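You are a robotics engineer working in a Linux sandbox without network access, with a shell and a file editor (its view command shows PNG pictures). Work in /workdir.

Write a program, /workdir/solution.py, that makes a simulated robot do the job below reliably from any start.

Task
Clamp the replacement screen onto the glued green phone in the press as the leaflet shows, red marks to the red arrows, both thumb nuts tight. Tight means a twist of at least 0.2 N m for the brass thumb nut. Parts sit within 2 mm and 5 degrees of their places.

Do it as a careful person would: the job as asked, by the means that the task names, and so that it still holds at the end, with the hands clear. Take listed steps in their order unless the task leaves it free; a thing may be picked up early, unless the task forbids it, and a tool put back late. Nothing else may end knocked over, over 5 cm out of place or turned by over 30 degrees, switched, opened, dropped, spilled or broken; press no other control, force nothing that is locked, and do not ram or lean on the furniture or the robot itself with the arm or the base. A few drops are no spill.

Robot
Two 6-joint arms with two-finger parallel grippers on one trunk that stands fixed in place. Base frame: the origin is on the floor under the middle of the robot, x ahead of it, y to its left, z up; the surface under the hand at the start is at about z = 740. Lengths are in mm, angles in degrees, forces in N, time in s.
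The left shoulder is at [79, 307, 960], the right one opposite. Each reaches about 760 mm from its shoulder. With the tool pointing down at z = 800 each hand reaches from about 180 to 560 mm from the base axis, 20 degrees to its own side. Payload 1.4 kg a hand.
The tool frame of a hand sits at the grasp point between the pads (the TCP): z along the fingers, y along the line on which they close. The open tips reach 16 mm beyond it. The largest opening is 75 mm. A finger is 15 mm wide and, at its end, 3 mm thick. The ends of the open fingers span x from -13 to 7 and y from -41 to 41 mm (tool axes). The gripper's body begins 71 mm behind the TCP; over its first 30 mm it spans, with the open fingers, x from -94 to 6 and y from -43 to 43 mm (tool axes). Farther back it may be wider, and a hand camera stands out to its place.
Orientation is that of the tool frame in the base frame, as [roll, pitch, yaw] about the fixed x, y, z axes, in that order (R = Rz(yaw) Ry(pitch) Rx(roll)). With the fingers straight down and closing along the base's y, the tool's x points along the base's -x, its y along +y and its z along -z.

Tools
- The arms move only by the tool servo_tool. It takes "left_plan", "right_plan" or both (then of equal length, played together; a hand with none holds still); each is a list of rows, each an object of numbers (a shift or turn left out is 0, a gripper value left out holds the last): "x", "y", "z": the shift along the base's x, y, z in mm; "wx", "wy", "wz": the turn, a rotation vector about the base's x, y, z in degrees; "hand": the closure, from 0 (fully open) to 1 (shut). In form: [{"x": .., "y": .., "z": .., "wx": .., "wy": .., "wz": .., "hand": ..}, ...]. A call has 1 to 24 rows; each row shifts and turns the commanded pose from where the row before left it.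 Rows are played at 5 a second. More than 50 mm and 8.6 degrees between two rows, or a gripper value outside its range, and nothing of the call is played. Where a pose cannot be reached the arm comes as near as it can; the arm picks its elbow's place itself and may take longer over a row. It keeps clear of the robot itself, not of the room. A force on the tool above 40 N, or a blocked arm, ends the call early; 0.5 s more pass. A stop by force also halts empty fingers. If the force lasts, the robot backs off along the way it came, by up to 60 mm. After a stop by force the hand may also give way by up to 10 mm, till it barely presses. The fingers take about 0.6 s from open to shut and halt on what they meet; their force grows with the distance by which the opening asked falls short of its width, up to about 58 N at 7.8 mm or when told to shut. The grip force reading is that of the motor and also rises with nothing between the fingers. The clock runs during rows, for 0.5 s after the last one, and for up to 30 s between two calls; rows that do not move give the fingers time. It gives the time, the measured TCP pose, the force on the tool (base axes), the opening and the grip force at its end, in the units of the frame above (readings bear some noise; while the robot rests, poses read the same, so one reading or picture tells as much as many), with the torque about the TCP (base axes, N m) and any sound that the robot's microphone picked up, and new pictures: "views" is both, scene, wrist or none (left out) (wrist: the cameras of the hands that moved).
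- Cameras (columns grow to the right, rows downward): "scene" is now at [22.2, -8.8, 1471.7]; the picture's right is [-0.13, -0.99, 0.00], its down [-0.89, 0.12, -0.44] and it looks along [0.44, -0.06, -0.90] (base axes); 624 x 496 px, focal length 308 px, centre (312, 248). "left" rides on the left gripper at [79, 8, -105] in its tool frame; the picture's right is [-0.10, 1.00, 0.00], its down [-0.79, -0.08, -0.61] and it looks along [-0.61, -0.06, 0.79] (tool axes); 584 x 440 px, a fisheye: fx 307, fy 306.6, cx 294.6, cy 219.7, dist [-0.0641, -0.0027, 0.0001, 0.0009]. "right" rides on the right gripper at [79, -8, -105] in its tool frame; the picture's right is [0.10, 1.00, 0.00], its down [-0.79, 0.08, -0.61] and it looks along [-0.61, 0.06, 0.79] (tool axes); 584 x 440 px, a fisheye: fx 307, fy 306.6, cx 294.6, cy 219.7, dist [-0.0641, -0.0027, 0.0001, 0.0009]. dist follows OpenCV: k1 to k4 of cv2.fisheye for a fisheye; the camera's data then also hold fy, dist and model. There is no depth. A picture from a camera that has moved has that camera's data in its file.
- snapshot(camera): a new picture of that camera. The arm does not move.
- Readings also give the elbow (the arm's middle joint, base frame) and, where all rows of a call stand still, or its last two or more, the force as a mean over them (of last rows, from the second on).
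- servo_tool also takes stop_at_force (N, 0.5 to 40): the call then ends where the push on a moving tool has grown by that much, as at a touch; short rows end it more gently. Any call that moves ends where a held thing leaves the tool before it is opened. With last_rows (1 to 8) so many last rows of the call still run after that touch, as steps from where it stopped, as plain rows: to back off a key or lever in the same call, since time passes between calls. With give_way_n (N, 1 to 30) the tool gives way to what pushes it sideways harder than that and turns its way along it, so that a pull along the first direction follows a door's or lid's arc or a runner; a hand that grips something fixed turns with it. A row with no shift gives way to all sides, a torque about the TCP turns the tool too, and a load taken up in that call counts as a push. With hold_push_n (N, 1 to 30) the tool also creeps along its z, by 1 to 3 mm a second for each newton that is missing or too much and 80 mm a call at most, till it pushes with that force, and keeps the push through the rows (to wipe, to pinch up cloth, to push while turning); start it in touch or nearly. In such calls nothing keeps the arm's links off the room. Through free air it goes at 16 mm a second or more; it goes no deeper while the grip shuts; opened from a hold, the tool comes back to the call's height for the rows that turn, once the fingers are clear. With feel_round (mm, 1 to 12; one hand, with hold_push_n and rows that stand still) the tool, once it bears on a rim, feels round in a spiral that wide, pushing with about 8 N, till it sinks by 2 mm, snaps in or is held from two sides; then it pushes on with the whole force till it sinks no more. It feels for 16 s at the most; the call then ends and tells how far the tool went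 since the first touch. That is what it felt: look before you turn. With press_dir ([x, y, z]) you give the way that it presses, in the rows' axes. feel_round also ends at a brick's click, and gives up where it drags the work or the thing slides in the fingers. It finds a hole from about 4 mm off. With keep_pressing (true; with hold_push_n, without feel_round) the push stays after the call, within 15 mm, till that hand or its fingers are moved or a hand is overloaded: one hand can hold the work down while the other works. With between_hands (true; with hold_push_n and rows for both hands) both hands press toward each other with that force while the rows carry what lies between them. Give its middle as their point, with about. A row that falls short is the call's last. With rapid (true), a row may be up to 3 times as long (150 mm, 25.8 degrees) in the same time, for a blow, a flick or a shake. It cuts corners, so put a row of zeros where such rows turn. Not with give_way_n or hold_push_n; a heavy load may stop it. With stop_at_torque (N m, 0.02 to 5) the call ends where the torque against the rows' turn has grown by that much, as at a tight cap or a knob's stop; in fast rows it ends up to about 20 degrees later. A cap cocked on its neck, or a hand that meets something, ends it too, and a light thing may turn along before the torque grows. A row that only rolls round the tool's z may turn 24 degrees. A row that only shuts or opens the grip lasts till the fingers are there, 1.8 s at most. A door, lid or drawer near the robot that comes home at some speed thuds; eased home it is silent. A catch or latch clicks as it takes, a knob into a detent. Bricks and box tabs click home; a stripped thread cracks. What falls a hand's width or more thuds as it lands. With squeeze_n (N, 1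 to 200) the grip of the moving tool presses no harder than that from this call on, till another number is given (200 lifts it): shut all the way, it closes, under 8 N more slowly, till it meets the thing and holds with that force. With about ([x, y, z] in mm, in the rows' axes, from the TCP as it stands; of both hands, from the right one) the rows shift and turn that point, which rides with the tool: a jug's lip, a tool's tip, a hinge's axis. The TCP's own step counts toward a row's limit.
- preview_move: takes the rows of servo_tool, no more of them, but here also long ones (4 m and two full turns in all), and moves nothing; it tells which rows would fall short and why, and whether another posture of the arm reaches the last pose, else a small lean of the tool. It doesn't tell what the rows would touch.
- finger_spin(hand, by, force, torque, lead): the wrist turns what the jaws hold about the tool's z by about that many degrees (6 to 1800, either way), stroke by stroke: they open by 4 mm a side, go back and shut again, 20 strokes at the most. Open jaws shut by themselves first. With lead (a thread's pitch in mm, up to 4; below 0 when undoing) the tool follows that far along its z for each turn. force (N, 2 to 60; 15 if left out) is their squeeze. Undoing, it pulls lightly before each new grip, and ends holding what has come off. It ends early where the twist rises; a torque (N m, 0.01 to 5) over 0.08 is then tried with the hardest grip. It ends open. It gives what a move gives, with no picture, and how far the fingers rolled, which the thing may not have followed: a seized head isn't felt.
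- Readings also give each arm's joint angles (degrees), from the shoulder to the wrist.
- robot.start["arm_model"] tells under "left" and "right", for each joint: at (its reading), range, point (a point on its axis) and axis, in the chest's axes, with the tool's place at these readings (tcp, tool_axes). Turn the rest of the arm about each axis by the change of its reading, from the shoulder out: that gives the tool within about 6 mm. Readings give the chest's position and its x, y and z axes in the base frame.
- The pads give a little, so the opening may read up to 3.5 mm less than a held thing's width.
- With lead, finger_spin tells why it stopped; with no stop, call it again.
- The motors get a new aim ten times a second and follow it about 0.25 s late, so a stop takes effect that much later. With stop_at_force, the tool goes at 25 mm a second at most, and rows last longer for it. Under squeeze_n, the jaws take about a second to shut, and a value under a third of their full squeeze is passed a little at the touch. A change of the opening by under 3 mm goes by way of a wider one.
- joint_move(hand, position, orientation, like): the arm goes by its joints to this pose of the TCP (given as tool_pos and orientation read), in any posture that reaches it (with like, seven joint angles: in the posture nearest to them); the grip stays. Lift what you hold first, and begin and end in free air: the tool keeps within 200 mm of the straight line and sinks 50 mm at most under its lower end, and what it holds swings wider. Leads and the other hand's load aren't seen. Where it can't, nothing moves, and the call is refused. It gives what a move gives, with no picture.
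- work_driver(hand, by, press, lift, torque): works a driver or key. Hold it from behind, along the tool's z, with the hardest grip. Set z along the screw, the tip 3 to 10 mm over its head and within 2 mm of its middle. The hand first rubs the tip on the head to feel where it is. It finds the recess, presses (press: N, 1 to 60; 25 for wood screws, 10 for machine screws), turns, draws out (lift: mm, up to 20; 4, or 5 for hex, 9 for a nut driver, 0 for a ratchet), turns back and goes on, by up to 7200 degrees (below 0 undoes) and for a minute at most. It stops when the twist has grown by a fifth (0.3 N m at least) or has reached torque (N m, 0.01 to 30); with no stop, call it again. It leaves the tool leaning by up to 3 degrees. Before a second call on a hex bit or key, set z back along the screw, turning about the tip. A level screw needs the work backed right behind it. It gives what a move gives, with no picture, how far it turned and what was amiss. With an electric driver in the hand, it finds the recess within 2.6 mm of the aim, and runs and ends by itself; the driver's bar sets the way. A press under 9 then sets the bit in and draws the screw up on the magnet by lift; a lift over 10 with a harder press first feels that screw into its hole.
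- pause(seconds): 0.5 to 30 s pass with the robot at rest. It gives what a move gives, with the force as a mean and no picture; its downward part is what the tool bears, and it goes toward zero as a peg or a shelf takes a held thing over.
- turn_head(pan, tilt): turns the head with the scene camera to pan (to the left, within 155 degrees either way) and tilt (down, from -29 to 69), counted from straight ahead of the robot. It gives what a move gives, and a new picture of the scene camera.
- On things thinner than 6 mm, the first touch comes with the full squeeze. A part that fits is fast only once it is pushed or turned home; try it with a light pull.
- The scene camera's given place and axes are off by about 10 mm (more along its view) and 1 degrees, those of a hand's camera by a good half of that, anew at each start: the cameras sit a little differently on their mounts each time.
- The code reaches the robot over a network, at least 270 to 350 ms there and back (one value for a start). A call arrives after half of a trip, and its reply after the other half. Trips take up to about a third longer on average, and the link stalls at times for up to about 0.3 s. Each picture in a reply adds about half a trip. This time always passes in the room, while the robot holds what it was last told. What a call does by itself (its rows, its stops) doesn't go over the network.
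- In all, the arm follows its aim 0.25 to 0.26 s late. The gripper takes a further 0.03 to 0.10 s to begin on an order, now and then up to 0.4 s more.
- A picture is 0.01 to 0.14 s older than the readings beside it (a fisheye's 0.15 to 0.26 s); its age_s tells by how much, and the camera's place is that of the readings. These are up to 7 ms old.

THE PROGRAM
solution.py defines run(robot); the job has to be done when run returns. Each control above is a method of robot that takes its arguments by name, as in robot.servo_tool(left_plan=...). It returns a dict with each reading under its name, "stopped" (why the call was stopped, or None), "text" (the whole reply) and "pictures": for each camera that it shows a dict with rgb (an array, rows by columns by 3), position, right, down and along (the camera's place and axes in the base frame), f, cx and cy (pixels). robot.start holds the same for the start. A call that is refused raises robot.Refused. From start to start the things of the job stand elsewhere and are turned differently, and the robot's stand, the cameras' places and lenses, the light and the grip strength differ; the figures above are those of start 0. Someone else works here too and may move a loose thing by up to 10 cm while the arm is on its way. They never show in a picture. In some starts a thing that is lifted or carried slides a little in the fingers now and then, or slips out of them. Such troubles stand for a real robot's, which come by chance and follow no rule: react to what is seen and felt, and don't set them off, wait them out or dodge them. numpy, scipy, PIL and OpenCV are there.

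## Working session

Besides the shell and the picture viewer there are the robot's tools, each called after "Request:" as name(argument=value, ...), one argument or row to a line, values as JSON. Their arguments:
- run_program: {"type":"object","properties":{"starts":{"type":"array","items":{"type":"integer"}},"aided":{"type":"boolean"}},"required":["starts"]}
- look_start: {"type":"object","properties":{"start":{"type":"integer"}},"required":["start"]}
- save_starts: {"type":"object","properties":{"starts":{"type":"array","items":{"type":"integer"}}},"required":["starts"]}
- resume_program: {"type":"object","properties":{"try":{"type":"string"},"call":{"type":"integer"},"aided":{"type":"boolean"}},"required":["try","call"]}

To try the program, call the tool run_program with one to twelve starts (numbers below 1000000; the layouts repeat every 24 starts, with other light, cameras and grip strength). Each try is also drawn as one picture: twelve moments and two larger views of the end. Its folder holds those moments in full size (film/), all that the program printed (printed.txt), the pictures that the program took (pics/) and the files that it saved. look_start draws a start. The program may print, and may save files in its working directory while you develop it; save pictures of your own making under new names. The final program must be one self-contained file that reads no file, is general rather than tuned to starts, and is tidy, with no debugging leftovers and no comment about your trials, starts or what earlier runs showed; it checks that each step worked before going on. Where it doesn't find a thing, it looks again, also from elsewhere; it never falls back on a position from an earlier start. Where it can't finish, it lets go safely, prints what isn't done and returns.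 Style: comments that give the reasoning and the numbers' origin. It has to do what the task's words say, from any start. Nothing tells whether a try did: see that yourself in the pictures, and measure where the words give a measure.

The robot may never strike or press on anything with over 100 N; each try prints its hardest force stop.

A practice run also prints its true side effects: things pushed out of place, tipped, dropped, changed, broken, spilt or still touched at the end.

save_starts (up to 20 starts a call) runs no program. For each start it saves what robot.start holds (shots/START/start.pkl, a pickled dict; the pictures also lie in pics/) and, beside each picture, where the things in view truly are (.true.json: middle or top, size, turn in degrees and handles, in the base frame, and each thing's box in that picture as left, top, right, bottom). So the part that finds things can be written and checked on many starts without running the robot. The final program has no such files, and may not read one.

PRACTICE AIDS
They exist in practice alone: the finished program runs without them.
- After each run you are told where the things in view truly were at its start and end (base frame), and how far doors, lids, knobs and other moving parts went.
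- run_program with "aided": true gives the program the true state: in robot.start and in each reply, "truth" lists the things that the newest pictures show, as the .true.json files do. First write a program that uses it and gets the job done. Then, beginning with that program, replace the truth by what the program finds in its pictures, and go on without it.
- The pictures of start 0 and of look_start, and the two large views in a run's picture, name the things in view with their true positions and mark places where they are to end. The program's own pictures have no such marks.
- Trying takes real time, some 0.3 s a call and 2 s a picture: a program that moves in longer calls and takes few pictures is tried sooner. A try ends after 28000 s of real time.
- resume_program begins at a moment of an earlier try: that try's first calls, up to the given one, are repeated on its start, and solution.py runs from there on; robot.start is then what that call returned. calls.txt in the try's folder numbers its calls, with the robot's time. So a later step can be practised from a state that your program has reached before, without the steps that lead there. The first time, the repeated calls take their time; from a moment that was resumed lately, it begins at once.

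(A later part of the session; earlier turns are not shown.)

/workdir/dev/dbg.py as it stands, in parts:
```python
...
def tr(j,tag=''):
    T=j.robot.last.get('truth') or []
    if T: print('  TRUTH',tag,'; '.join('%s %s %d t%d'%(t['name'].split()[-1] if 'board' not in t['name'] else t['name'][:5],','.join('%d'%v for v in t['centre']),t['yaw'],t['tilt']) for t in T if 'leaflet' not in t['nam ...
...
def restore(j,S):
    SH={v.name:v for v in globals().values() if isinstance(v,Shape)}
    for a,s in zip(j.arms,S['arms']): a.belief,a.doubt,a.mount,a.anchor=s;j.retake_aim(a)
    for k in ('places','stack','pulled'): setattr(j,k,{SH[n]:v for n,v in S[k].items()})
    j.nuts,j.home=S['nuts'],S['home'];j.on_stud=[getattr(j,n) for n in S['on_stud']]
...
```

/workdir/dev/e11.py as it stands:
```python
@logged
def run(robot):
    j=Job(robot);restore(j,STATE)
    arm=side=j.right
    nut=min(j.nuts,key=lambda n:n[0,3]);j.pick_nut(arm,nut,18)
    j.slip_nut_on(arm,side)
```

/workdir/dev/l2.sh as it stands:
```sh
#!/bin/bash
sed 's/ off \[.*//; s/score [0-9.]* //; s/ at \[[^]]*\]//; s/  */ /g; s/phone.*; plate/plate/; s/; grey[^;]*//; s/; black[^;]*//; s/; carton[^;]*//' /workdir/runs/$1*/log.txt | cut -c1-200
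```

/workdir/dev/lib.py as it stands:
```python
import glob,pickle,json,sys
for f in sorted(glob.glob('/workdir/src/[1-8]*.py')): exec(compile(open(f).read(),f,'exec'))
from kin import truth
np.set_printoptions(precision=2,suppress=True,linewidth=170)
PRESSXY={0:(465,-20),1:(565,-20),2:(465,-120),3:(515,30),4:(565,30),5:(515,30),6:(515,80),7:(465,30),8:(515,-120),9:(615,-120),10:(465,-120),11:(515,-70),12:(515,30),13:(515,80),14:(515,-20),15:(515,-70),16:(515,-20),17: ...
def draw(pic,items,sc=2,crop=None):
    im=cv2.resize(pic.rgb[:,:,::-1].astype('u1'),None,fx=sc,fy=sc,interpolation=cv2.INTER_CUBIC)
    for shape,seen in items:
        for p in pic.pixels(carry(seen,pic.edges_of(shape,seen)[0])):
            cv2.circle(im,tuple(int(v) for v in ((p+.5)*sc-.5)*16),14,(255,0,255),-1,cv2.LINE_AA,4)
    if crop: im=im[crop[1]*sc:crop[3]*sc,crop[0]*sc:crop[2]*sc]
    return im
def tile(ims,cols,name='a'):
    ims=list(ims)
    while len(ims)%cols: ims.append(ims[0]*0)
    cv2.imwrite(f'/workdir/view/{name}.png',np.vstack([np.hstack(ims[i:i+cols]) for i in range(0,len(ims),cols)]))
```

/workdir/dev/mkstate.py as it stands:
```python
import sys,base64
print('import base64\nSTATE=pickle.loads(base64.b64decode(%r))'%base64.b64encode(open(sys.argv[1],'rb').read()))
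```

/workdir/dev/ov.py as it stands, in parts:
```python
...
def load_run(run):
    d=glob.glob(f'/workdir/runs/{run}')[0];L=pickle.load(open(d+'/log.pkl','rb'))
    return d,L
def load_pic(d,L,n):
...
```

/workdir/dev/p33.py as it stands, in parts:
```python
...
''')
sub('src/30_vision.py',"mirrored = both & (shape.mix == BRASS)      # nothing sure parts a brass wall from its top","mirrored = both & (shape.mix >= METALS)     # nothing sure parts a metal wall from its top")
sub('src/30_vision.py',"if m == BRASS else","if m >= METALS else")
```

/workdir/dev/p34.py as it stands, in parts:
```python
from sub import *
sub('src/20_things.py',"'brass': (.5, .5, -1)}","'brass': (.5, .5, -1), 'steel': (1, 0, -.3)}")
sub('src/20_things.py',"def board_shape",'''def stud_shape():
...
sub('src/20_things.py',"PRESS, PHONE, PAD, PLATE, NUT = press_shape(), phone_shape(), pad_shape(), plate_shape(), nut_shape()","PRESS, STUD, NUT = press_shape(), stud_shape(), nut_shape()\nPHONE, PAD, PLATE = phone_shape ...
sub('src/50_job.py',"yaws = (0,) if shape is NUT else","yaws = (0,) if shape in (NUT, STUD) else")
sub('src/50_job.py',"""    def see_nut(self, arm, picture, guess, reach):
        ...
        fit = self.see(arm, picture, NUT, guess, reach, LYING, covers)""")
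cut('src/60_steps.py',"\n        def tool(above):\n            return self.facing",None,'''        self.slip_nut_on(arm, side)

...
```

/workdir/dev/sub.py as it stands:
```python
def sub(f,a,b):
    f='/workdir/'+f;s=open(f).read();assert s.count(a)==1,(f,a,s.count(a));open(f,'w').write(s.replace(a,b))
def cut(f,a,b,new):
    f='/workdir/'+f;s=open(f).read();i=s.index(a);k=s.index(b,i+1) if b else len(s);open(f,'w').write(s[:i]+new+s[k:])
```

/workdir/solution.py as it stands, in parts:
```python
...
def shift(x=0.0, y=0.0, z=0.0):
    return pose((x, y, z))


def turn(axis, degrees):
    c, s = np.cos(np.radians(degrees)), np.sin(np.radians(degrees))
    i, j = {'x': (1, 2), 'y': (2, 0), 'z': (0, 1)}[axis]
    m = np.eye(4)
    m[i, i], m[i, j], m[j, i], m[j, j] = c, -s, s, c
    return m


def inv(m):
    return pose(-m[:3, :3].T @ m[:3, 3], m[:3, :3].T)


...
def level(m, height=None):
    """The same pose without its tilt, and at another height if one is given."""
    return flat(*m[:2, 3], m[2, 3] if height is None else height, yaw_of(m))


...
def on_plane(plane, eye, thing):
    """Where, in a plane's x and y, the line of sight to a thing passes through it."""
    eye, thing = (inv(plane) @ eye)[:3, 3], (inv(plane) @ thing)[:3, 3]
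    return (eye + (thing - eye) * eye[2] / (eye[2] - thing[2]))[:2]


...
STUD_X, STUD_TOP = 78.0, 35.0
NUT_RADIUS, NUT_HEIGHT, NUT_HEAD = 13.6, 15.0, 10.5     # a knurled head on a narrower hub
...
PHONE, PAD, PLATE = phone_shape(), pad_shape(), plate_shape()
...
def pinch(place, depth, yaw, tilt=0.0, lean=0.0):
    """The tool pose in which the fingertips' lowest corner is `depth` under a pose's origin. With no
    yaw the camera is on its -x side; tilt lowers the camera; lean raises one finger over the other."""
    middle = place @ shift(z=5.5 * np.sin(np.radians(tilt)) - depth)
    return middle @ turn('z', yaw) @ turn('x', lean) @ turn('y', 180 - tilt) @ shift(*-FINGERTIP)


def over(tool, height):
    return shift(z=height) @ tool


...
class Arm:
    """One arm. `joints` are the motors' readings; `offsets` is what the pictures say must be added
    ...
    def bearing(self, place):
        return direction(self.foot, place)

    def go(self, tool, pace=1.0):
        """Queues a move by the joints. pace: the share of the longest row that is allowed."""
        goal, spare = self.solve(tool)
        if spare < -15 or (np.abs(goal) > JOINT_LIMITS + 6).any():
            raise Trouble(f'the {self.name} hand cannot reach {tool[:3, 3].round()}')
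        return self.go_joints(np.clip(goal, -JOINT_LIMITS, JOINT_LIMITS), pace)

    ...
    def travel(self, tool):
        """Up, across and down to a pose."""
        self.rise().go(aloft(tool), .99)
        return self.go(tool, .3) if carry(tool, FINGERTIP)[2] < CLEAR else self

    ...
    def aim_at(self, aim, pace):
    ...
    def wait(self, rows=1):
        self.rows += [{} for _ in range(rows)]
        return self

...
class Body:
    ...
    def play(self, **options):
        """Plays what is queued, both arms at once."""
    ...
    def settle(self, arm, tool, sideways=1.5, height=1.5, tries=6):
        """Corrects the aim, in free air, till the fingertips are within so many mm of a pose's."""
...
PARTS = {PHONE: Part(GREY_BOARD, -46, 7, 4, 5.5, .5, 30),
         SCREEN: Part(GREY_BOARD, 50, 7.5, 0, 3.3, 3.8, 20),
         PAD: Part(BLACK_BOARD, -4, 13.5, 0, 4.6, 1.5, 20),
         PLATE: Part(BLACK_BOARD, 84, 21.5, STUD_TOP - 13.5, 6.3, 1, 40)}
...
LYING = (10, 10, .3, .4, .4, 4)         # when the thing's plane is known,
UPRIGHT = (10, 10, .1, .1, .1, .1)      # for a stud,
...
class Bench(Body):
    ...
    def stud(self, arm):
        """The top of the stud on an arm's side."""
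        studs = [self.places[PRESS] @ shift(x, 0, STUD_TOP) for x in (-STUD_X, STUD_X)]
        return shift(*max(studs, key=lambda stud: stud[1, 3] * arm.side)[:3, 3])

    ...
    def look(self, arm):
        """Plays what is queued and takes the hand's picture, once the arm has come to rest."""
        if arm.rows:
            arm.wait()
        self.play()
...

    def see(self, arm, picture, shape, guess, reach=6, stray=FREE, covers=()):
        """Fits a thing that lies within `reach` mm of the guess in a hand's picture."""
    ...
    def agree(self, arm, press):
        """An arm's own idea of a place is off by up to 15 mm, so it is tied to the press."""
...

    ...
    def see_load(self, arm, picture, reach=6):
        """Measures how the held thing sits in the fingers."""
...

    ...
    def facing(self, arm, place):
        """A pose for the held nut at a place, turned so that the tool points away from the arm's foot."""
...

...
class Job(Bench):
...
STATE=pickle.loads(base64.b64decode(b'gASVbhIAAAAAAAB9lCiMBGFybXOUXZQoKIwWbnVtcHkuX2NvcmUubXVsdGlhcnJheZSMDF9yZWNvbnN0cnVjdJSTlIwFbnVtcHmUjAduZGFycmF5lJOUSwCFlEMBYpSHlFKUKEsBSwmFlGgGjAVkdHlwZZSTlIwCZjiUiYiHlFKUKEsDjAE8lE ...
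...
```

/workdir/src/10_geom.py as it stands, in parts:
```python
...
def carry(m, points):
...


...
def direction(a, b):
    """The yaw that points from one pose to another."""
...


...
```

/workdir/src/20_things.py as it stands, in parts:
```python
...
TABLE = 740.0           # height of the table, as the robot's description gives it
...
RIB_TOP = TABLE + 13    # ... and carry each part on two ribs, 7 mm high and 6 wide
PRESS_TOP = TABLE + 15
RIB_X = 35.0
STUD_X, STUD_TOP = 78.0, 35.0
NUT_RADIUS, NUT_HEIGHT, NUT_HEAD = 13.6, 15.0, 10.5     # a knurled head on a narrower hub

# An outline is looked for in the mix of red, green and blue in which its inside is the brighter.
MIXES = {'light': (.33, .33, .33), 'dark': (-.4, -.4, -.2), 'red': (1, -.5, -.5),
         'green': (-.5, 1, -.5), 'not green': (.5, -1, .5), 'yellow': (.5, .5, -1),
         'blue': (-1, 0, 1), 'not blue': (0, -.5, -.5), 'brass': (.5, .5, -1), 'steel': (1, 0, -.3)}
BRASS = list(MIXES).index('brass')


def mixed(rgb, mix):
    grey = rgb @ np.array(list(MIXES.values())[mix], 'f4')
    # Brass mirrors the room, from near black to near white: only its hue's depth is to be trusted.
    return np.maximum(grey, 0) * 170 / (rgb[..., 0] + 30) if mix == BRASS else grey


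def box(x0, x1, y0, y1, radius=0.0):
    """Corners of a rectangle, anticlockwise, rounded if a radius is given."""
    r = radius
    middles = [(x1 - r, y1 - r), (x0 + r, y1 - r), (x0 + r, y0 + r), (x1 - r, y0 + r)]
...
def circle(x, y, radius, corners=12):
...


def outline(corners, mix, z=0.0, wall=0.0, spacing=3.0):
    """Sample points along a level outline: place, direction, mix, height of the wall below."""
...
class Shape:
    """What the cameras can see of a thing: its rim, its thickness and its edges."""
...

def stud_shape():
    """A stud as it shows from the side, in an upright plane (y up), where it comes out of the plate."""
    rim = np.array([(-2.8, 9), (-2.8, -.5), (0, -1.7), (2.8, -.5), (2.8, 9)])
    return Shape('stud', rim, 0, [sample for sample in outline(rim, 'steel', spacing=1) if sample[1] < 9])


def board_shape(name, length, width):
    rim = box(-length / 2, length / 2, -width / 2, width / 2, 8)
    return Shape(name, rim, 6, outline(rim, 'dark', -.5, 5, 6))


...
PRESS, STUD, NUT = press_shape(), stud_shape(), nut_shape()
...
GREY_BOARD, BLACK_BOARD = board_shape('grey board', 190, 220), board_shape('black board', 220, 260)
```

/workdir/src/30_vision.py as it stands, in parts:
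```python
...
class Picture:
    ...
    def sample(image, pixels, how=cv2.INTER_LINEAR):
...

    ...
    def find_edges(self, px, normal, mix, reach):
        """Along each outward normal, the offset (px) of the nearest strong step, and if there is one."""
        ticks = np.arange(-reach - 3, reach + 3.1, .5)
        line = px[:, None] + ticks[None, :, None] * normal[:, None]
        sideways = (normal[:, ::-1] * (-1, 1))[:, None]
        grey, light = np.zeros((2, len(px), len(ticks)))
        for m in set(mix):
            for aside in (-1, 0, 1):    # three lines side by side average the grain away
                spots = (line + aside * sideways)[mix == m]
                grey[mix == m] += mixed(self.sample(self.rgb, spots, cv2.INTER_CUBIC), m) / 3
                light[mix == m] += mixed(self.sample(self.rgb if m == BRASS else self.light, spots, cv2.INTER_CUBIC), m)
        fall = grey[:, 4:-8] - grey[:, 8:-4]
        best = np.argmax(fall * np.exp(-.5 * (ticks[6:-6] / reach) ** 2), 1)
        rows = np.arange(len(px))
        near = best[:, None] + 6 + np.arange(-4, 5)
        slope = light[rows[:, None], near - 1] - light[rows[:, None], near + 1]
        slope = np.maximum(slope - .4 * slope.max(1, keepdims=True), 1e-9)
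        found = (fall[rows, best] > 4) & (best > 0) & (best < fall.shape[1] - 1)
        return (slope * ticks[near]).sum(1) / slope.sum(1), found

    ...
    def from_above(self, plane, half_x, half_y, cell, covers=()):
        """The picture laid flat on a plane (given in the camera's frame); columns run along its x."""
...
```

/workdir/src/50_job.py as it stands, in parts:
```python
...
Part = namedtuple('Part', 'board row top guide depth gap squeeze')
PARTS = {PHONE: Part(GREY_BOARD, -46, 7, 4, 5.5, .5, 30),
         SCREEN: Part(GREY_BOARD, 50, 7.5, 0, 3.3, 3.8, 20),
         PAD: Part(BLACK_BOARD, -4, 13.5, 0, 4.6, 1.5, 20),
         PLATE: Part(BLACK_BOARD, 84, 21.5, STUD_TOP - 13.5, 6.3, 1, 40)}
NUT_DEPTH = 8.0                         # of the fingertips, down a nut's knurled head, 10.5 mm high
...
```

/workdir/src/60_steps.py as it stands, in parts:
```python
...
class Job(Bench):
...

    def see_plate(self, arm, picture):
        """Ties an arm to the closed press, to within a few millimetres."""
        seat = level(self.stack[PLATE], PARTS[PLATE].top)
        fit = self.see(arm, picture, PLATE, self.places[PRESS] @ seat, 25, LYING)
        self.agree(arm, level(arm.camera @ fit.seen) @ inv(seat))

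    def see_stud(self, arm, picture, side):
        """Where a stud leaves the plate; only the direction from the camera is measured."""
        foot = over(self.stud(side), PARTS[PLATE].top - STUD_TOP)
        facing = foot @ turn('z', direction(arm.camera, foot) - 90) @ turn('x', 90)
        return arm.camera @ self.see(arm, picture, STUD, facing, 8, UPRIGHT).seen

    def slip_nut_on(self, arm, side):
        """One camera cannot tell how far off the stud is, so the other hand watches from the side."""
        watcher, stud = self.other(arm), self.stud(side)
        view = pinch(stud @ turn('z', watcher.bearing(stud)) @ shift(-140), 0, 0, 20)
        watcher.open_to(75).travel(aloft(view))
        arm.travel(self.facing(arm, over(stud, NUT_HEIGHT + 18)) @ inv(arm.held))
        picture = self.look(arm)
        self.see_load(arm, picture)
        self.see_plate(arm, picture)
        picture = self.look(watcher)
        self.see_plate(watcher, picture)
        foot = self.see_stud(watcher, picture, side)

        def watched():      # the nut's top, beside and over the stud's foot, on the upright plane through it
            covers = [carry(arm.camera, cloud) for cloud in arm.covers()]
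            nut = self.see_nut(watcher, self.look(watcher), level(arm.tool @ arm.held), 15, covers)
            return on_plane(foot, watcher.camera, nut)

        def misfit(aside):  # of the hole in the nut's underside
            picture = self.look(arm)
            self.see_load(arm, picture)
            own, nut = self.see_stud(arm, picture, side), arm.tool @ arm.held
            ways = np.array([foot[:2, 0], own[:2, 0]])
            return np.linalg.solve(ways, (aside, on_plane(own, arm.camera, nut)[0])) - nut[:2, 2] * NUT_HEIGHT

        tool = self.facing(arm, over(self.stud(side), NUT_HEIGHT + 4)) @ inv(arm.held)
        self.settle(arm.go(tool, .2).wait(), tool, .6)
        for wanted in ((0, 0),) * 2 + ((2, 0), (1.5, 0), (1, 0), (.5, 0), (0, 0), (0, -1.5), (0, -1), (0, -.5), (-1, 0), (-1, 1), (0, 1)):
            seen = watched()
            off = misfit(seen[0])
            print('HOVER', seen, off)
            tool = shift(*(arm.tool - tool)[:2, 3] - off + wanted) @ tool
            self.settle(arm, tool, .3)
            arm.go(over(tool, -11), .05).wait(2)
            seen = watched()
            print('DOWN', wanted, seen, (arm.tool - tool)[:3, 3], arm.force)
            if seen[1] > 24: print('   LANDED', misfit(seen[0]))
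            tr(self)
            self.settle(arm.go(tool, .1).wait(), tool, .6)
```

```bash
cd /workdir; dev/l2.sh 023 | head -22;  dev/l2.sh 023 | tail -n +23 | grep -v 'see#\|settle'
```

```text
== pick_nut ['right', [299.0, 120.0, 755.0], 18] call 5
 see#7 r nut share 0.84 hits 30 vs guess [-3.18 0.12 -0.01 -0.03 0.01 0. ]
 see#9 r nut share 0.75 hits 27 vs guess [-0.15 0.53 -0.03 -0.04 0.03 0. ]
 settle in 2 calls, to call 11 [-0.22 -0.37 -0.83 -0. -0.02 -0.02]
 TRUTH pick_nut plate 427,35,771 -89 t0; nut 319,104,748 -78 t0; nut 545,-358,747 98 t0; base 427,35,765 -89 t0
 see#14 r nut share 0.63 hits 17 vs guess [-0.06 0.09 -0. -0.02 -0.01 -0. ]
 see#14 r plate share 0.74 hits 110 vs guess [ 1.61 -1. -0.32 -0.52 -0.52 -0.26]
 see#15 l plate share 0.82 hits 109 vs guess [ 3.01 -2.83 0.04 0.49 0.05 -2.06]
 see#15 l stud share 0.79 hits 19 vs guess [ 0.64 -0.1 -0. -0. -0. 0. ]
 settle in 7 calls, to call 22 [ 1.93 1.48 2.44 0.26 -0.69 -0.04]
 see#23 l nut share 0.72 hits 6 vs guess [-2.9 -4.33 -0.01 0. -0. 0. ]
Traceback (most recent call last):
 File "solution.py", line 1233, in run
 try: body(Spy(robot))
 ~~~~^^^^^^^^^^^^
 File "solution.py", line 1244, in run
 j.slip_nut_on(arm,side)
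 ~~~~~~~~~~~~~^^^^^^^^^^
 File "solution.py", line 1167, in slip_nut_on
 seen = watched()
 File "solution.py", line 1154, in watched
 nut = self.see_nut(watcher, self.look(watcher), level(arm.tool @ arm.held), 15, covers)
 File "solution.py", line 807, in see_nut
 fit = self.see(arm, picture, NUT, guess, reach, LYING, covers)
 File "solution.py", line 779, in see
 raise Trouble(f'the {shape.name} is not where it was expected')
<run_path>.Trouble: the nut is not where it was expected
```

```bash
cd /workdir && python dev/ov.py 023_start7 1 2 - 1 15 23 && cp view/a.png view/b.png &&  python dev/ov.py 023_start7 4 2 220,215,366,325 1 15 23 && python -c "
import cv2,numpy as np
cv2.imwrite('view/a.png',np.vstack([cv2.imread('view/b.png'),cv2.imread('view/a.png')]))"
```

```text
(no output)
```

View /workdir/view/a.png

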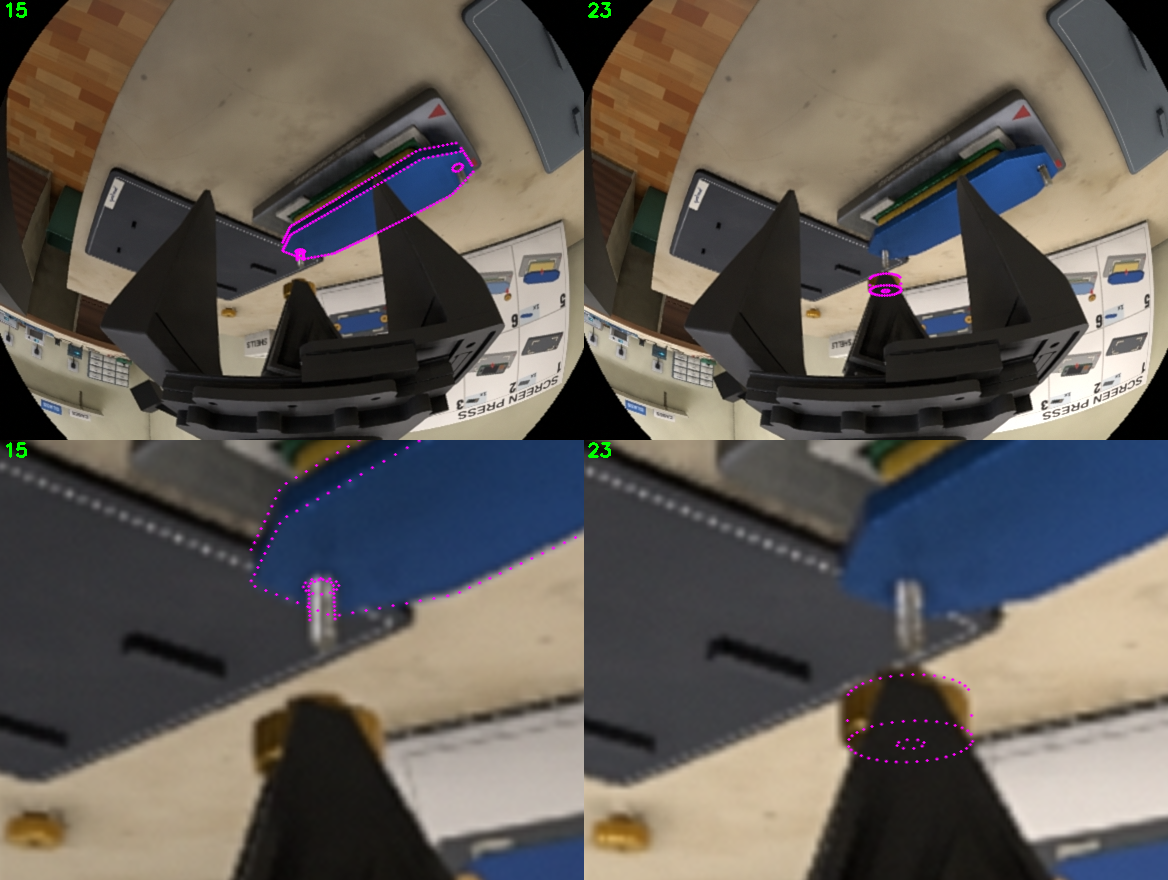

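```bash
cd /workdir && cat > dev/e12.py <<'E'
@logged
def run(robot):
    j=Job(robot);restore(j,STATE)
    a=j.right;st=j.stud(a);t=pinch(st,-30,a.bearing(st),18)
    a.travel(t).wait();j.play()
    for k,steps in ((1,[.2]*12+[-.2]*14+[.5]*5+[-.5]*5),(2,[.15]*8+[-.15]*9),(3,[.1]*8+[-.1]*9)):
        out=[]
        for s in steps:
            q=a.joints;a.aim_at(a.aim+np.eye(6)[k]*s,1).wait();j.play();out.append('%.2f/%.2f'%((a.joints-q)[k],(a.aim-a.joints)[k]))
        print('J',k,' '.join(out))
    g=Arm.go_joints
    def gj(self,goal,pace=1.):
        print('   lag',(self.aim-self.joints)[:4],'moved',(self.joints-self.q0)[:4],'gap',(goal-self.joints)[:4]);self.q0=self.joints;return g(self,goal,pace)
    Arm.go_joints=gj;a.q0=a.joints
    for h in (-5,5,0):
        j.settle(a.go(over(t,h),.2).wait(),over(t,h),.4,1)
E
(cat src/[1-8]*.py dev/dbg.py; python dev/mkstate.py runs/020_start7/plate.pkl; cat dev/e12.py) > solution.py
```

```text
(no output)
```

Request:
resume_program(
  try="020_start7",
  call=174,
)

```text
start 7: the program ran to its end; ended at 391 s after 90 calls; force stops 0; side effects: none; picture: runs/024_start7/film.png
truly, at the start (base frame, mm): glued green phone middle [398.0, 274.0, 757.0], turned -83.0 degrees; replacement screen middle [493.0, 285.0, 754.0], turned -83.0 degrees; yellow rubber pad middle [377.0, -193.0, 756.0], turned -89.0 degrees; blue pressure plate middle [465.0, -192.0, 757.0], turned -89.0 degrees; brass thumb nut middle [319.0, 104.0, 747.0], turned -78.0 degrees; brass thumb nut middle [545.0, -358.0, 747.0], turned 98.0 degrees; black press board middle [381.0, -193.0, 747.0], turned -89.0 degrees; grey screen board middle [443.0, 279.0, 746.0], turned -83.0 degrees
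truly, at the end (base frame, mm): glued green phone middle [427.0, 34.0, 758.0], turned -90.0 degrees; replacement screen middle [427.0, 34.0, 760.0], turned -90.0 degrees; yellow rubber pad middle [427.0, 34.0, 764.0], turned -89.0 degrees; blue pressure plate middle [427.0, 35.0, 771.0], turned -89.0 degrees; brass thumb nut middle [319.0, 104.0, 747.0], turned -78.0 degrees; screen press base middle [427.0, 35.0, 765.0], turned -89.0 degrees; black press board middle [381.0, -193.0, 747.0], turned -89.0 degrees; grey screen board middle [443.0, 279.0, 746.0], turned -83.0 degrees; press leaflet middle [745.0, -6.0, 873.0], turned -111.0 degrees
ok
```

```bash
cd /workdir; cat runs/024*/log.txt
```

```text
J 1 -0.00/-0.90 -0.02/-0.68 0.01/-0.48 0.08/-0.36 -0.04/-0.12 0.04/0.04 0.03/0.21 -0.01/0.42 0.05/0.57 -0.00/0.77 -0.02/1.00 0.70/0.50 0.00/0.30 -0.01/0.10 -0.04/-0.06 -0.03/-0.23 0.04/-0.47 -0.03/-0.63 -0.05/-0.78 0.02/-1.00 -0.02/-1.18 -0.03/-1.35 -0.23/-1.32 -0.07/-1.45 -0.39/-1.26 0.00/-1.47 -0.06/-0.91 0.00/-0.41 0.06/0.03 0.00/0.53 -0.01/1.04 -0.01/0.55 -0.00/0.05 -0.02/-0.43 -0.01/-0.93 -0.31/-1.11
J 2 -0.01/0.00 -0.01/0.17 0.38/-0.06 0.00/0.09 0.02/0.21 0.17/0.19 0.12/0.22 0.37/0.00 -0.08/-0.07 -0.01/-0.20 0.05/-0.41 -0.07/-0.49 -0.29/-0.35 -0.01/-0.49 -0.30/-0.35 -0.02/-0.48 -0.27/-0.36
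J 3 -0.00/0.07 0.05/0.12 -0.06/0.28 0.00/0.38 0.02/0.47 0.04/0.53 0.01/0.62 0.00/0.72 0.00/0.62 -0.00/0.52 0.04/0.38 -0.00/0.28 -0.00/0.18 0.01/0.08 -0.01/-0.01 -0.18/0.06 -0.01/-0.03
   lag [-0.03 -0.56 -0.31 -0.03] moved [0. 0. 0. 0.] gap [ 0.14  1.19  0.02 -0.51]
   lag [ 0.17  0.72 -0.13 -0.45] moved [ 0.14  1.12 -0.16 -0.41] gap [-0.    0.12  0.09 -0.01]
   lag [ 0.1   0.72  0.2  -0.08] moved [ 0.07  0.12  0.24 -0.37] gap [0.   0.   0.   0.16]
   lag [0.1  0.54 0.19 0.24] moved [-0.01  0.18  0.01  0.12] gap [-0.02 -0.25 -0.03  0.11]
   lag [ 0.08 -1.1   0.06  0.25] moved [-0.   -0.1   0.11  0.11] gap [-0.04 -0.16 -0.12 -0.01]
   lag [ 0.15 -1.14 -0.34  0.25] moved [-0.1  -0.12 -0.08 -0.01] gap [ 0.    0.    0.   -0.08]
   lag [ 0.1  -1.15 -0.2  -0.48] moved [ 0.04  0.01 -0.14  0.05] gap [0.   0.   0.   0.05]
  settle in 7 calls, to call 83 [ 0.23  0.09  0.21  0.05 -0.05 -0.03]
   lag [ 0.12 -1.1  -0.24  0.28] moved [-0.02 -0.05  0.04 -0.03] gap [ 0.01 -0.75 -1.09  1.91]
   lag [ 0.16 -0.97 -1.12  1.07] moved [-0.03 -0.88 -0.27  1.12] gap [ 0.04 -0.2  -0.2   0.15]
   lag [ 0.22 -1.2  -0.74  0.61] moved [-0.03  0.03 -0.58  0.61] gap [ 0.    0.    0.   -0.08]
   lag [ 0.14 -1.03 -0.61 -0.33] moved [ 0.08 -0.17 -0.13 -0.1 ] gap [-0.04  0.17  0.09  0.08]
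  settle in 4 calls, to call 87 [ 0.34  0.38  0.92  0.11 -0.22 -0.21]
   lag [0.08 0.73 0.41 0.19] moved [0.02 0.08 0.03 0.09] gap [-0.04  0.57  0.42 -0.74]
   lag [ 0.04  0.94  0.25 -0.59] moved [-0.    0.36  0.58 -0.5 ] gap [ 0.    0.    0.   -0.35]
   lag [ 0.08  0.88  0.22 -0.58] moved [-0.03  0.06  0.02 -0.36] gap [ 0.    0.    0.   -0.05]
  settle in 3 calls, to call 90 [-0.39  0.4  -0.35  0.04 -0.1   0.15]
```

```bash
cd /workdir/dev && cat > p35.py <<'E'
from sub import *
cut('src/60_steps.py',"    def slip_nut_on",None,'''    def slip_nut_on(self, arm, side):
        def tool(above):
            return self.facing(arm, over(self.stud(side), NUT_HEIGHT + above)) @ inv(arm.held)

        def misfit(picture, above):
            """How far the nut's hole lies beside and beyond the stud, if it is that high over it."""
            foot = self.see_stud(arm, picture, side)
            aside, height = on_plane(foot, arm.camera, arm.tool @ arm.held @ shift(z=-NUT_HEIGHT))
            _, up, back = (inv(foot) @ arm.camera)[:3, 3]
            beyond = (height - above - STUD_TOP + PARTS[PLATE].top) * back / (up - height)
            return np.array([aside, beyond]), foot[:2, [0, 2]] * (1, -1)

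        picture = self.look(arm.travel(tool(15)))
        self.see_load(arm, picture)
        self.see_plate(arm, picture)
        hover = tool(4)
        picture = self.look(arm.go(hover, .2))
        off, ways = misfit(picture, (arm.tool - tool(0))[2, 3])
        start = arm.tool
        for wanted in ((0, 0),) * 3 + ((0, 1), (0, 1), (0, -1), (0, -1), (0, 2), (0, -2), (.7, 0), (-.7, 0), (0, .5), (0, -.5), (0, 0)):
            hover = shift(*(start - hover)[:2, 3] + ways @ (wanted - off)) @ hover
            self.settle(arm.go(hover, .1).wait(), hover, .4, 2)
            start = arm.tool
            picture = self.look(arm.go(over(start, hover[2, 3] - start[2, 3] - 11), .05))
            self.see_load(arm, picture)
            try: off, ways = misfit(picture, 0)
            except Trouble: off = np.array(wanted, float)
            print('DOWN', wanted, 'hover err', ways.T @ (start - hover)[:2, 3], 'drift', ways.T @ (arm.tool - start)[:2, 3], 'z %.1f' % (arm.tool - tool(0))[2, 3], arm.force, 'LANDED', off)
            if off[1] < -5: off = np.array(wanted, float)
            tr(self)
            arm.go(start, .1)
''')
E
python p35.py; cd ..
(cat src/[1-8]*.py dev/dbg.py; python dev/mkstate.py runs/020_start7/plate.pkl; cat dev/e11.py) > solution.py
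```

```text
(no output)
```

Request:
resume_program(
  try="020_start7",
  call=174,
  aided=true,
)

```text
start 7: the program ran to its end; ended at 500 s after 123 calls; force stops 0; side effects: sp nut0 is still touched; picture: runs/025_start7/film.png
truly, at the start (base frame, mm): glued green phone middle [398.0, 274.0, 757.0], turned -83.0 degrees; replacement screen middle [493.0, 285.0, 754.0], turned -83.0 degrees; yellow rubber pad middle [377.0, -193.0, 756.0], turned -89.0 degrees; blue pressure plate middle [465.0, -192.0, 757.0], turned -89.0 degrees; brass thumb nut middle [319.0, 104.0, 747.0], turned -78.0 degrees; brass thumb nut middle [545.0, -358.0, 747.0], turned 98.0 degrees; black press board middle [381.0, -193.0, 747.0], turned -89.0 degrees; grey screen board middle [443.0, 279.0, 746.0], turned -83.0 degrees
truly, at the end (base frame, mm): glued green phone middle [427.0, 34.0, 758.0], turned -90.0 degrees; replacement screen middle [427.0, 34.0, 760.0], turned -90.0 degrees; yellow rubber pad middle [427.0, 34.0, 764.0], turned -89.0 degrees; blue pressure plate middle [427.0, 35.0, 771.0], turned -89.0 degrees; brass thumb nut middle [425.0, -45.0, 798.0], turned -100.0 degrees; screen press base middle [427.0, 35.0, 765.0], turned -89.0 degrees; black press board middle [381.0, -193.0, 747.0], turned -89.0 degrees; grey screen board middle [443.0, 279.0, 746.0], turned -83.0 degrees; press leaflet middle [745.0, -6.0, 873.0], turned -111.0 degrees
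ok
```

```bash
cd /workdir; dev/l2.sh 025 | grep -v 'r nut\|settle' | sed 's/plate [^;]*; //; s/; nut 545.*//'
```

```text
== pick_nut ['right', [299.0, 120.0, 755.0], 18] call 5
 TRUTH pick_nut nut 318,103,748 -78 t0
 see#16 r plate share 0.73 hits 107 vs guess [ 1.66 -1.48 -0.38 -0.56 -0.7 -0.26]
 see#18 r stud share 0.62 hits 15 vs guess [-0.54 -2.74 -0. -0. 0. -0. ]
 see#24 r stud share 0.58 hits 14 vs guess [-0.86 -2.74 0. 0. 0. -0. ]
DOWN (0, 0) hover err [-0.08 0.13] drift [-0.07 0.95] z -2.3 [-2.3 -0.7 4.2] LANDED [-0.09 -1.2 ]
 TRUTH nut 423,-46,798 -100 t1
 see#33 r stud share 0.58 hits 14 vs guess [-4.05 -2.8 -0. -0. -0. 0. ]
DOWN (0, 0) hover err [ 0.26 -0.14] drift [ 0.01 -0.48] z -1.9 [ 0.7 -0.1 3.6] LANDED [ 3.88 -1.59]
 TRUTH nut 424,-48,798 -100 t0
 see#42 r stud share 0.62 hits 15 vs guess [-2.33 -2.81 0. 0. -0. -0. ]
DOWN (0, 0) hover err [-0.15 -0.24] drift [-0.32 0.83] z -2.1 [-1.8 -1.1 3.8] LANDED [-2.3 0.76]
 TRUTH nut 424,-43,798 -100 t0
 see#51 r stud share 0.50 hits 12 vs guess [ 2.38 -2.89 -0. 0. 0. 0. ]
DOWN (0, 1) hover err [-0.11 -0.32] drift [0.15 2.2 ] z -2.1 [-1.5 -1. 4. ] LANDED [0. 1.]
 TRUTH nut 425,-43,798 -100 t1
 see#59 r stud share 0.58 hits 14 vs guess [ 2.64 -2.94 -0. -0. 0. -0. ]
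DOWN (0, 1) hover err [0.17 0.25] drift [0.42 0.96] z -2.3 [-0.6 -0.2 4.7] LANDED [-4.19 1.76]
 TRUTH nut 425,-44,798 -100 t1
 see#68 r stud share 0.25 hits 6 vs guess [-6.54 -0.99 0. 0. -0. 0. ]
DOWN (0, -1) hover err [ 0.84 -0.26] drift [-0.24 -1.48] z -7.1 [ 0.5 -0.2 1.8] LANDED [ 0. -1.]
 TRUTH nut 423,-51,793 -100 t1
 see#74 r stud share 0.71 hits 17 vs guess [-0.51 -3.32 0. 0. 0. -0. ]
DOWN (0, -1) hover err [ 0.22 -0.17] drift [0.18 1.4 ] z -2.6 [-1.9 -2.1 2.2] LANDED [ 3.91 -0.9 ]
 TRUTH nut 425,-50,798 -100 t1
 see#83 r stud share 0.96 hits 23 vs guess [-0.58 -2.52 0. 0. 0. -0. ]
DOWN (0, 2) hover err [0.65 0.53] drift [0.15 1.91] z -2.4 [-0.8 -1. 5.2] LANDED [0.52 2.45]
 TRUTH nut 427,-45,798 -100 t1
 see#92 r stud share 0.71 hits 17 vs guess [ 3.21 -4.54 0. 0. 0. -0. ]
DOWN (0, -2) hover err [ 0.25 -0.03] drift [-0.02 -1.16] z -7.4 [0.2 0.2 2.2] LANDED [-3.56 -8.9 ]
 TRUTH nut 420,-50,793 -100 t0
 see#97 r stud share 0.58 hits 14 vs guess [-0.25 -3.03 -0. 0. 0. -0. ]
DOWN (0.7, 0) hover err [-0.44 0.01] drift [0.76 0.35] z -2.7 [-1.6 0.2 4.5] LANDED [ 0.87 -1.45]
 TRUTH nut 423,-48,798 -100 t0
 see#104 r stud share 0.83 hits 20 vs guess [-1.8 -2.67 0. 0. 0. -0. ]
DOWN (-0.7, 0) hover err [ 0.1 -0.37] drift [-0.24 2.63] z -2.7 [-1.6 -2. 3.9] LANDED [-0.03 1.96]
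 TRUTH nut 426,-45,798 -100 t1
 see#113 r stud share 0.67 hits 16 vs guess [-2.34 -2.77 0. 0. 0. -0. ]
DOWN (0, 0.5) hover err [ 0.3 -0.11] drift [-0.73 -0.44] z -2.8 [-2.8 -2.4 4.7] LANDED [ 0.33 -2.72]
 TRUTH nut 421,-48,798 -100 t1
 see#119 r stud share 0.83 hits 20 vs guess [-2.06 -2.65 0. 0. 0. -0. ]
DOWN (0, -0.5) hover err [-0.01 0.31] drift [-0.23 0.05] z -2.6 [ 0.4 -1.2 3.6] LANDED [0.42 0.35]
 TRUTH nut 424,-46,798 -101 t0
 see#123 r stud share 0.83 hits 20 vs guess [-0.9 -2.88 0. 0. 0. -0. ]
DOWN (0, 0) hover err [ 0.44 -0.03] drift [0.73 1.01] z -2.8 [-0.5 -0.5 4.4] LANDED [0.1 1.2]
 TRUTH nut 425,-45,798 -100 t1
```

```bash
cd /workdir && python dev/ov.py 025_start7 4 4 255,150,330,245 1 18 24 33 42 59 83 119 123
```

```text
(no output)
```

View /workdir/view/a.png

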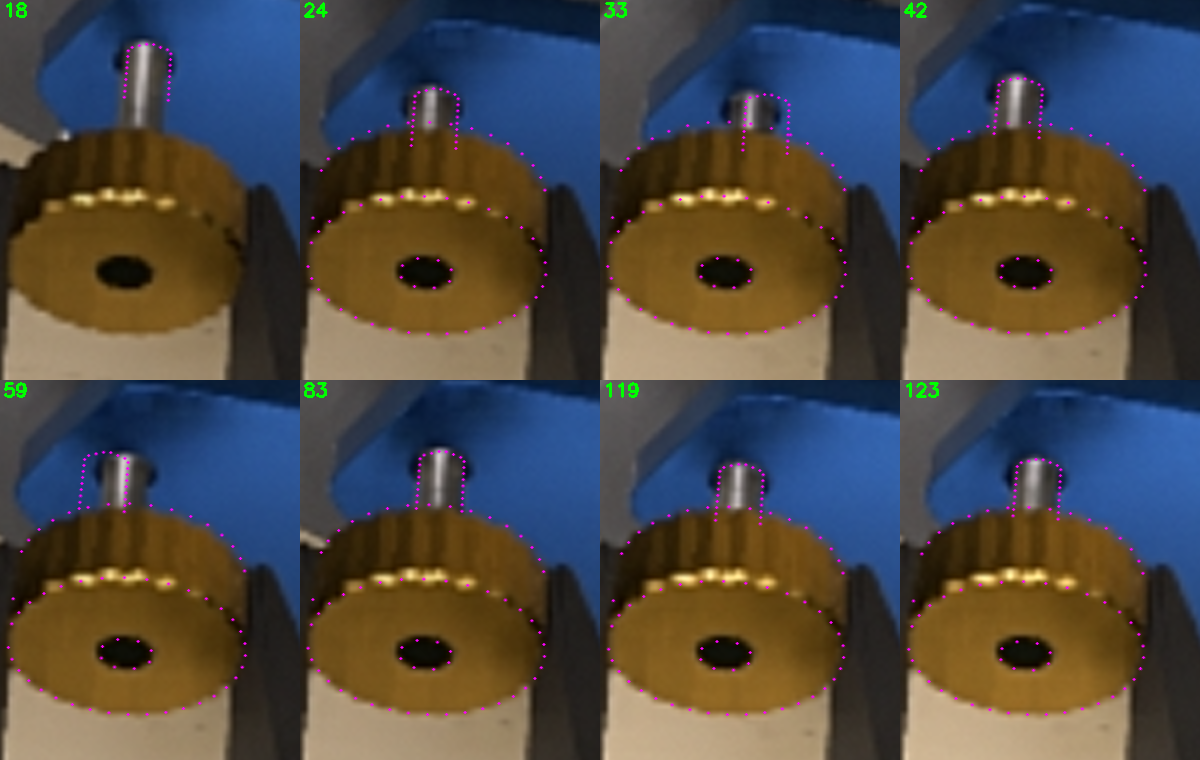

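```bash
cd /workdir/dev && cat > p36.py <<'E'
from sub import *
cut('src/20_things.py',"# An outline is looked","def box",'''# An outline is looked for in the mix of red, green and blue in which its inside is the brighter.
MIXES = {'light': (.33, .33, .33), 'dark': (-.4, -.4, -.2), 'red': (1, -.5, -.5), 'green': (-.5, 1, -.5),
         'not green': (.5, -1, .5), 'yellow': (.5, .5, -1), 'blue': (-1, 0, 1), 'not blue': (0, -.5, -.5),
         'brass': (.5, .5, -1), 'steel': (1, 0, -1)}
BRASS, STEEL = map(list(MIXES).index, ('brass', 'steel'))


def mixed(rgb, mix):
    grey = rgb @ np.array(list(MIXES.values())[mix], 'f4')
    if mix not in (BRASS, STEEL):
        return grey
    # Bare metal mirrors the room, from near black to near white: only its hue is to be trusted.
    return (np.maximum if mix == BRASS else np.minimum)(grey, 0) * 170 / (rgb.max(-1) + 30)


''')
sub('src/30_vision.py',"if m == BRASS else","if m >= BRASS else")
cut('src/20_things.py',"def stud_shape","def board_shape",'''def stud_shape():
    """A stud and its hole in the plate as they show from 40 degrees above, on an upright plane (y up)."""
    rim = np.r_[[(-2.9, 10), (-2.9, 2.3)], circle(0, 0, 4)[6:] * (1, .8), [(4, 0), (2.9, 2.3), (2.9, 10)]]
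    return Shape('stud', rim, 0, [sample for sample in outline(rim, 'steel', spacing=1) if sample[1] < 10])


''')
sub('src/20_things.py',"STUD_X, STUD_TOP = 78.0, 35.0","STUD_X, STUD_TOP = 78.0, 36.0")
sub('src/20_things.py',"PRESS_TOP = TABLE + 15","PRESS_TOP = TABLE + 14.5")
sub('src/50_job.py',"Part(GREY_BOARD, 50, 7.5, 0, 3.3, 3.8, 20)","Part(GREY_BOARD, 50, 7.5, 0, 3.3, 3.8, 20)")
sub('src/50_job.py',"-4, 13.5, 0, 4.6, 1.5, 20)","-4, 13, 0, 4.6, 2, 20)")
sub('src/50_job.py',"84, 21.5, STUD_TOP - 13.5,","84, 21, STUD_TOP - 13,")
cut('src/60_steps.py',"    def slip_nut_on",None,'''    def slip_nut_on(self, arm, side):
        def tool(beyond, above, tipped=0, aside=0):
            hole = self.facing(arm, self.stud(side)) @ shift(beyond, aside, above) @ turn('y', -tipped)
            return hole @ shift(z=NUT_HEIGHT) @ inv(arm.held)

        def rel():
            return (inv(self.facing(arm, self.stud(side))) @ arm.tool @ arm.held @ shift(z=-NUT_HEIGHT))[:3, 3]

        def glide(a, b, rows):
            for way in np.linspace(a, b, rows + 1)[1:]:
                arm.go(tool(*way))
            self.play()
            print('   ', b, rel(), self.facing(arm, self.stud(side))[:3, :3].T @ arm.force)

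        picture = self.look(arm.travel(tool(0, 15, 12)))
        self.see_load(arm, picture)
        self.see_plate(arm, picture)
        for e, v, t in ((-2.5, 0, 12), (-4.5, 0, 12), (-1, 0, 12), (-2.5, 1.2, 12), (-2.5, -1.2, 12), (-2.5, 0, 6), (-2.5, 2, 12)):
            picture = self.look(arm.go(tool(e, 7, t, v), .2))
            foot = self.see_stud(arm, picture, side)
            eye = arm.camera[:3, 3]
            spot = eye + (foot[:3, 3] - eye) * (PRESS_TOP + PARTS[PLATE].top - eye[2]) / (foot[2, 3] - eye[2])
            arm.anchor = shift(*self.stud(side)[:2, 3] - spot[:2]) @ arm.anchor
            print('TRY', e, v, t, self.stud(side)[:2, 3] - spot[:2])
            self.settle(arm.go(tool(e, 4, t, v), .1).wait(), tool(e, 4, t, v), .6, 2)
            glide((e, 4, t, v), (e, -4, t, v), 4)
            self.look(arm); tr(self)
            glide((e, -4, t, v), (10, -4, t, v), 8)
            glide((10, -4, t, v), (10, -5, 0, v), 8)
            glide((10, -5, 0, v), (0, -11, 0, v), 8)
            self.look(arm); tr(self)
            arm.go(tool(0, 7), .1)
''')
E
python p36.py; cd ..; sed -i 's/nut,18/nut,6/' dev/e11.py
(cat src/[1-8]*.py dev/dbg.py; python dev/mkstate.py runs/020_start7/plate.pkl; cat dev/e11.py) > solution.py
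```

```text
(no output)
```

Request:
resume_program(
  try="020_start7",
  call=174,
  aided=true,
)

```text
start 7: the program ran to its end; ended at 305 s after 18 calls; force stops 0; side effects: sp nut0 is still touched; picture: runs/026_start7/film.png
truly, at the start (base frame, mm): glued green phone middle [398.0, 274.0, 757.0], turned -83.0 degrees; replacement screen middle [493.0, 285.0, 754.0], turned -83.0 degrees; yellow rubber pad middle [377.0, -193.0, 756.0], turned -89.0 degrees; blue pressure plate middle [465.0, -192.0, 757.0], turned -89.0 degrees; brass thumb nut middle [319.0, 104.0, 747.0], turned -78.0 degrees; brass thumb nut middle [545.0, -358.0, 747.0], turned 98.0 degrees; black press board middle [381.0, -193.0, 747.0], turned -89.0 degrees; grey screen board middle [443.0, 279.0, 746.0], turned -83.0 degrees
truly, at the end (base frame, mm): glued green phone middle [427.0, 34.0, 758.0], turned -90.0 degrees; replacement screen middle [427.0, 34.0, 760.0], turned -90.0 degrees; yellow rubber pad middle [427.0, 34.0, 764.0], turned -89.0 degrees; blue pressure plate middle [427.0, 35.0, 771.0], turned -89.0 degrees; brass thumb nut middle [419.0, -50.0, 804.0], turned -99.0 degrees; screen press base middle [427.0, 35.0, 765.0], turned -89.0 degrees; black press board middle [381.0, -193.0, 747.0], turned -89.0 degrees; grey screen board middle [443.0, 279.0, 746.0], turned -83.0 degrees; press leaflet middle [745.0, -6.0, 873.0], turned -111.0 degrees
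FAIL Trouble('the stud is not where it was expected')
```

```bash
cd /workdir; dev/l2.sh 026 | grep -v 'r nut\|settle' | sed 's/plate [^;]*; //; s/; nut 545[^;]*//'
```

```text
== pick_nut ['right', [299.0, 120.0, 755.0], 6] call 5
 TRUTH pick_nut nut 319,104,748 -78 t0; base 427,35,765 -89 t0
 see#16 r plate share 0.76 hits 110 vs guess [ 1.2 -0.76 -0.23 -0.34 -0.43 -0.17]
 see#18 r stud share 0.35 hits 9 vs guess [-0.91 -0.86 -0. 0. -0. 0. ]
Traceback (most recent call last):
 File "solution.py", line 1228, in run
 try: body(Spy(robot))
 ~~~~^^^^^^^^^^^^
 File "solution.py", line 1239, in run
 j.slip_nut_on(arm,side)
 ~~~~~~~~~~~~~^^^^^^^^^^
 File "solution.py", line 1160, in slip_nut_on
 foot = self.see_stud(arm, picture, side)
 File "solution.py", line 1139, in see_stud
 return arm.camera @ self.see(arm, picture, STUD, facing, 8, UPRIGHT).seen
 ~~~~~~~~^^^^^^^^^^^^^^^^^^^^^^^^^^^^^^^^^^^^^^^^
 File "solution.py", line 781, in see
 raise Trouble(f'the {shape.name} is not where it was expected')
<run_path>.Trouble: the stud is not where it was expected
```

```bash
cd /workdir && cat > dev/a24.py <<'E'
import sys;sys.path.insert(0,'/workdir/dev')
from ov import *
ims=[];row2=[];row3=[]
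for run,ns,sx in (('022_start7',(16,),78),('020_start7',(205,209),-78),('025_start7',(16,),78),('026_start7',(16,18),78),('023_start7',(15,),78)):
  d,L=load_run(run)
  for n in ns:
    e=[e for e in L if e['n']==n][-1];p=load_pic(d,L,n)
    if e['shape']=='plate':
        foot=shift(*carry(e['camera']@e['seen'],(sx,0,0)));g=foot@turn('z',direction(e['camera'],foot)-90)@turn('x',90)
    else: g=e['guess']
    im,_=p.from_above(inv(e['camera'])@g@shift(y=6),12,18,.15);im=im[::-1]
    ims.append(np.clip(im[...,::-1],0,255).astype('u1'));row2.append(cv2.cvtColor(np.clip(255+2*mixed(im,STEEL),0,255).astype('u1'),8))
tile(ims+row2,7)
E
python dev/a24.py
```

```text
(no output)
```

View /workdir/view/a.png

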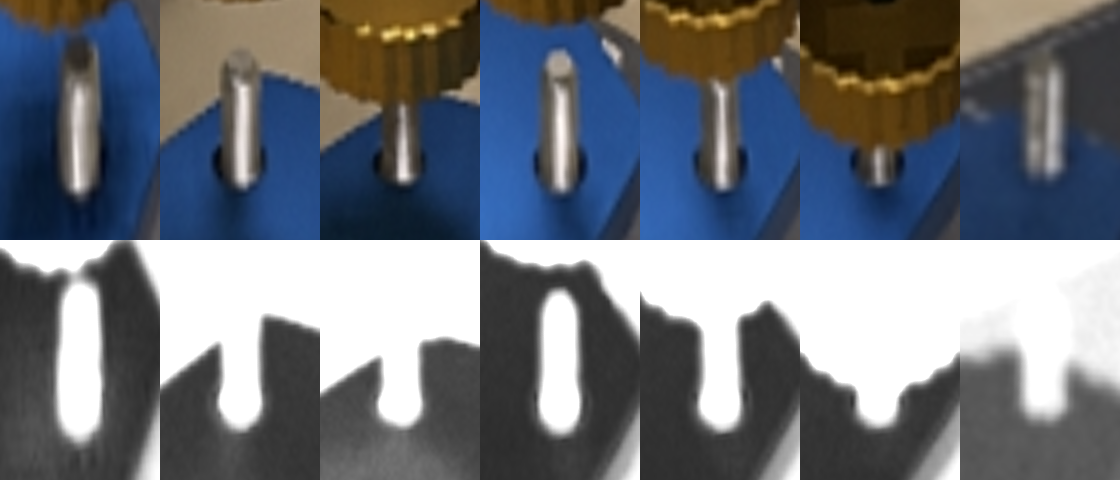

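```bash
cd /workdir/dev && cat > p37.py <<'E'
from sub import *
cut('src/20_things.py',"def stud_shape","def board_shape",'''def stud_shape():
    """A stud as it shows against the plate, on an upright plane (y up) through its hole's near edge."""
    rim = np.r_[[(-3, 9)], circle(0, 3, 2.9)[6:], [(3, 3), (3, 9)]]
    return Shape('stud', rim, 0, [sample for sample in outline(rim, 'steel', spacing=1) if sample[1] < 9])


''')
sub('src/20_things.py',"78.0, 36.0","78.0, 36.5")
cut('src/60_steps.py',"    def see_plate","    def slip_nut_on",'''    def see_plate(self, arm, picture):
        """Ties an arm to the closed press, to within a few millimetres."""
        seat = level(self.stack[PLATE], PARTS[PLATE].top)
        fit = self.see(arm, picture, PLATE, self.places[PRESS] @ seat, 25, LYING)
        self.agree(arm, level(arm.camera @ fit.seen) @ inv(seat))

    def see_stud(self, arm, picture, side):
        """Ties an arm to a stud that stands out of the plate."""
        hole = over(self.stud(side), PARTS[PLATE].top - STUD_TOP)
        edge = hole @ turn('z', direction(arm.camera, hole) - 90) @ shift(y=-4)
        seen = arm.camera @ self.see(arm, picture, STUD, edge @ turn('x', 90), 8, UPRIGHT).seen
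        arm.anchor = shift(*-edge[:2, :2] @ on_plane(edge, arm.camera, seen)) @ arm.anchor

''')
cut('src/60_steps.py',"        picture = self.look(arm.travel(tool(0, 15, 12)))",None,'''        picture = self.look(arm.travel(tool(0, 18, 12)))
        self.see_load(arm, picture)
        self.see_plate(arm, picture)
        for e, v, t in ((0, 0, 0), (-2.5, 0, 12), (-4.5, 0, 12), (-2.5, 1.5, 12), (-2.5, -1.5, 12), (-2.5, 0, 6), (-3, 0, 0)):
            picture = self.look(arm.go(tool(0, 18, t), .2))
            self.see_load(arm, picture)
            self.see_stud(arm, picture, side)
            print('TRY', e, v, t)
            self.settle(arm.go(tool(e, 4, t, v), .1).wait(), tool(e, 4, t, v), .6, 2)
            glide((e, 4, t, v), (e, -4, t, v), 4)
            self.look(arm); tr(self)
            if e:
                glide((e, -4, t, v), (10, -4, t, v), 8)
                glide((10, -4, t, v), (10, -5, 0, v), 8)
                glide((10, -5, 0, v), (0, -11, 0, v), 8)
                self.look(arm); tr(self)
''')
E
python p37.py; cd ..
(cat src/[1-8]*.py dev/dbg.py; python dev/mkstate.py runs/020_start7/plate.pkl; cat dev/e11.py) > solution.py
```

```text
(no output)
```

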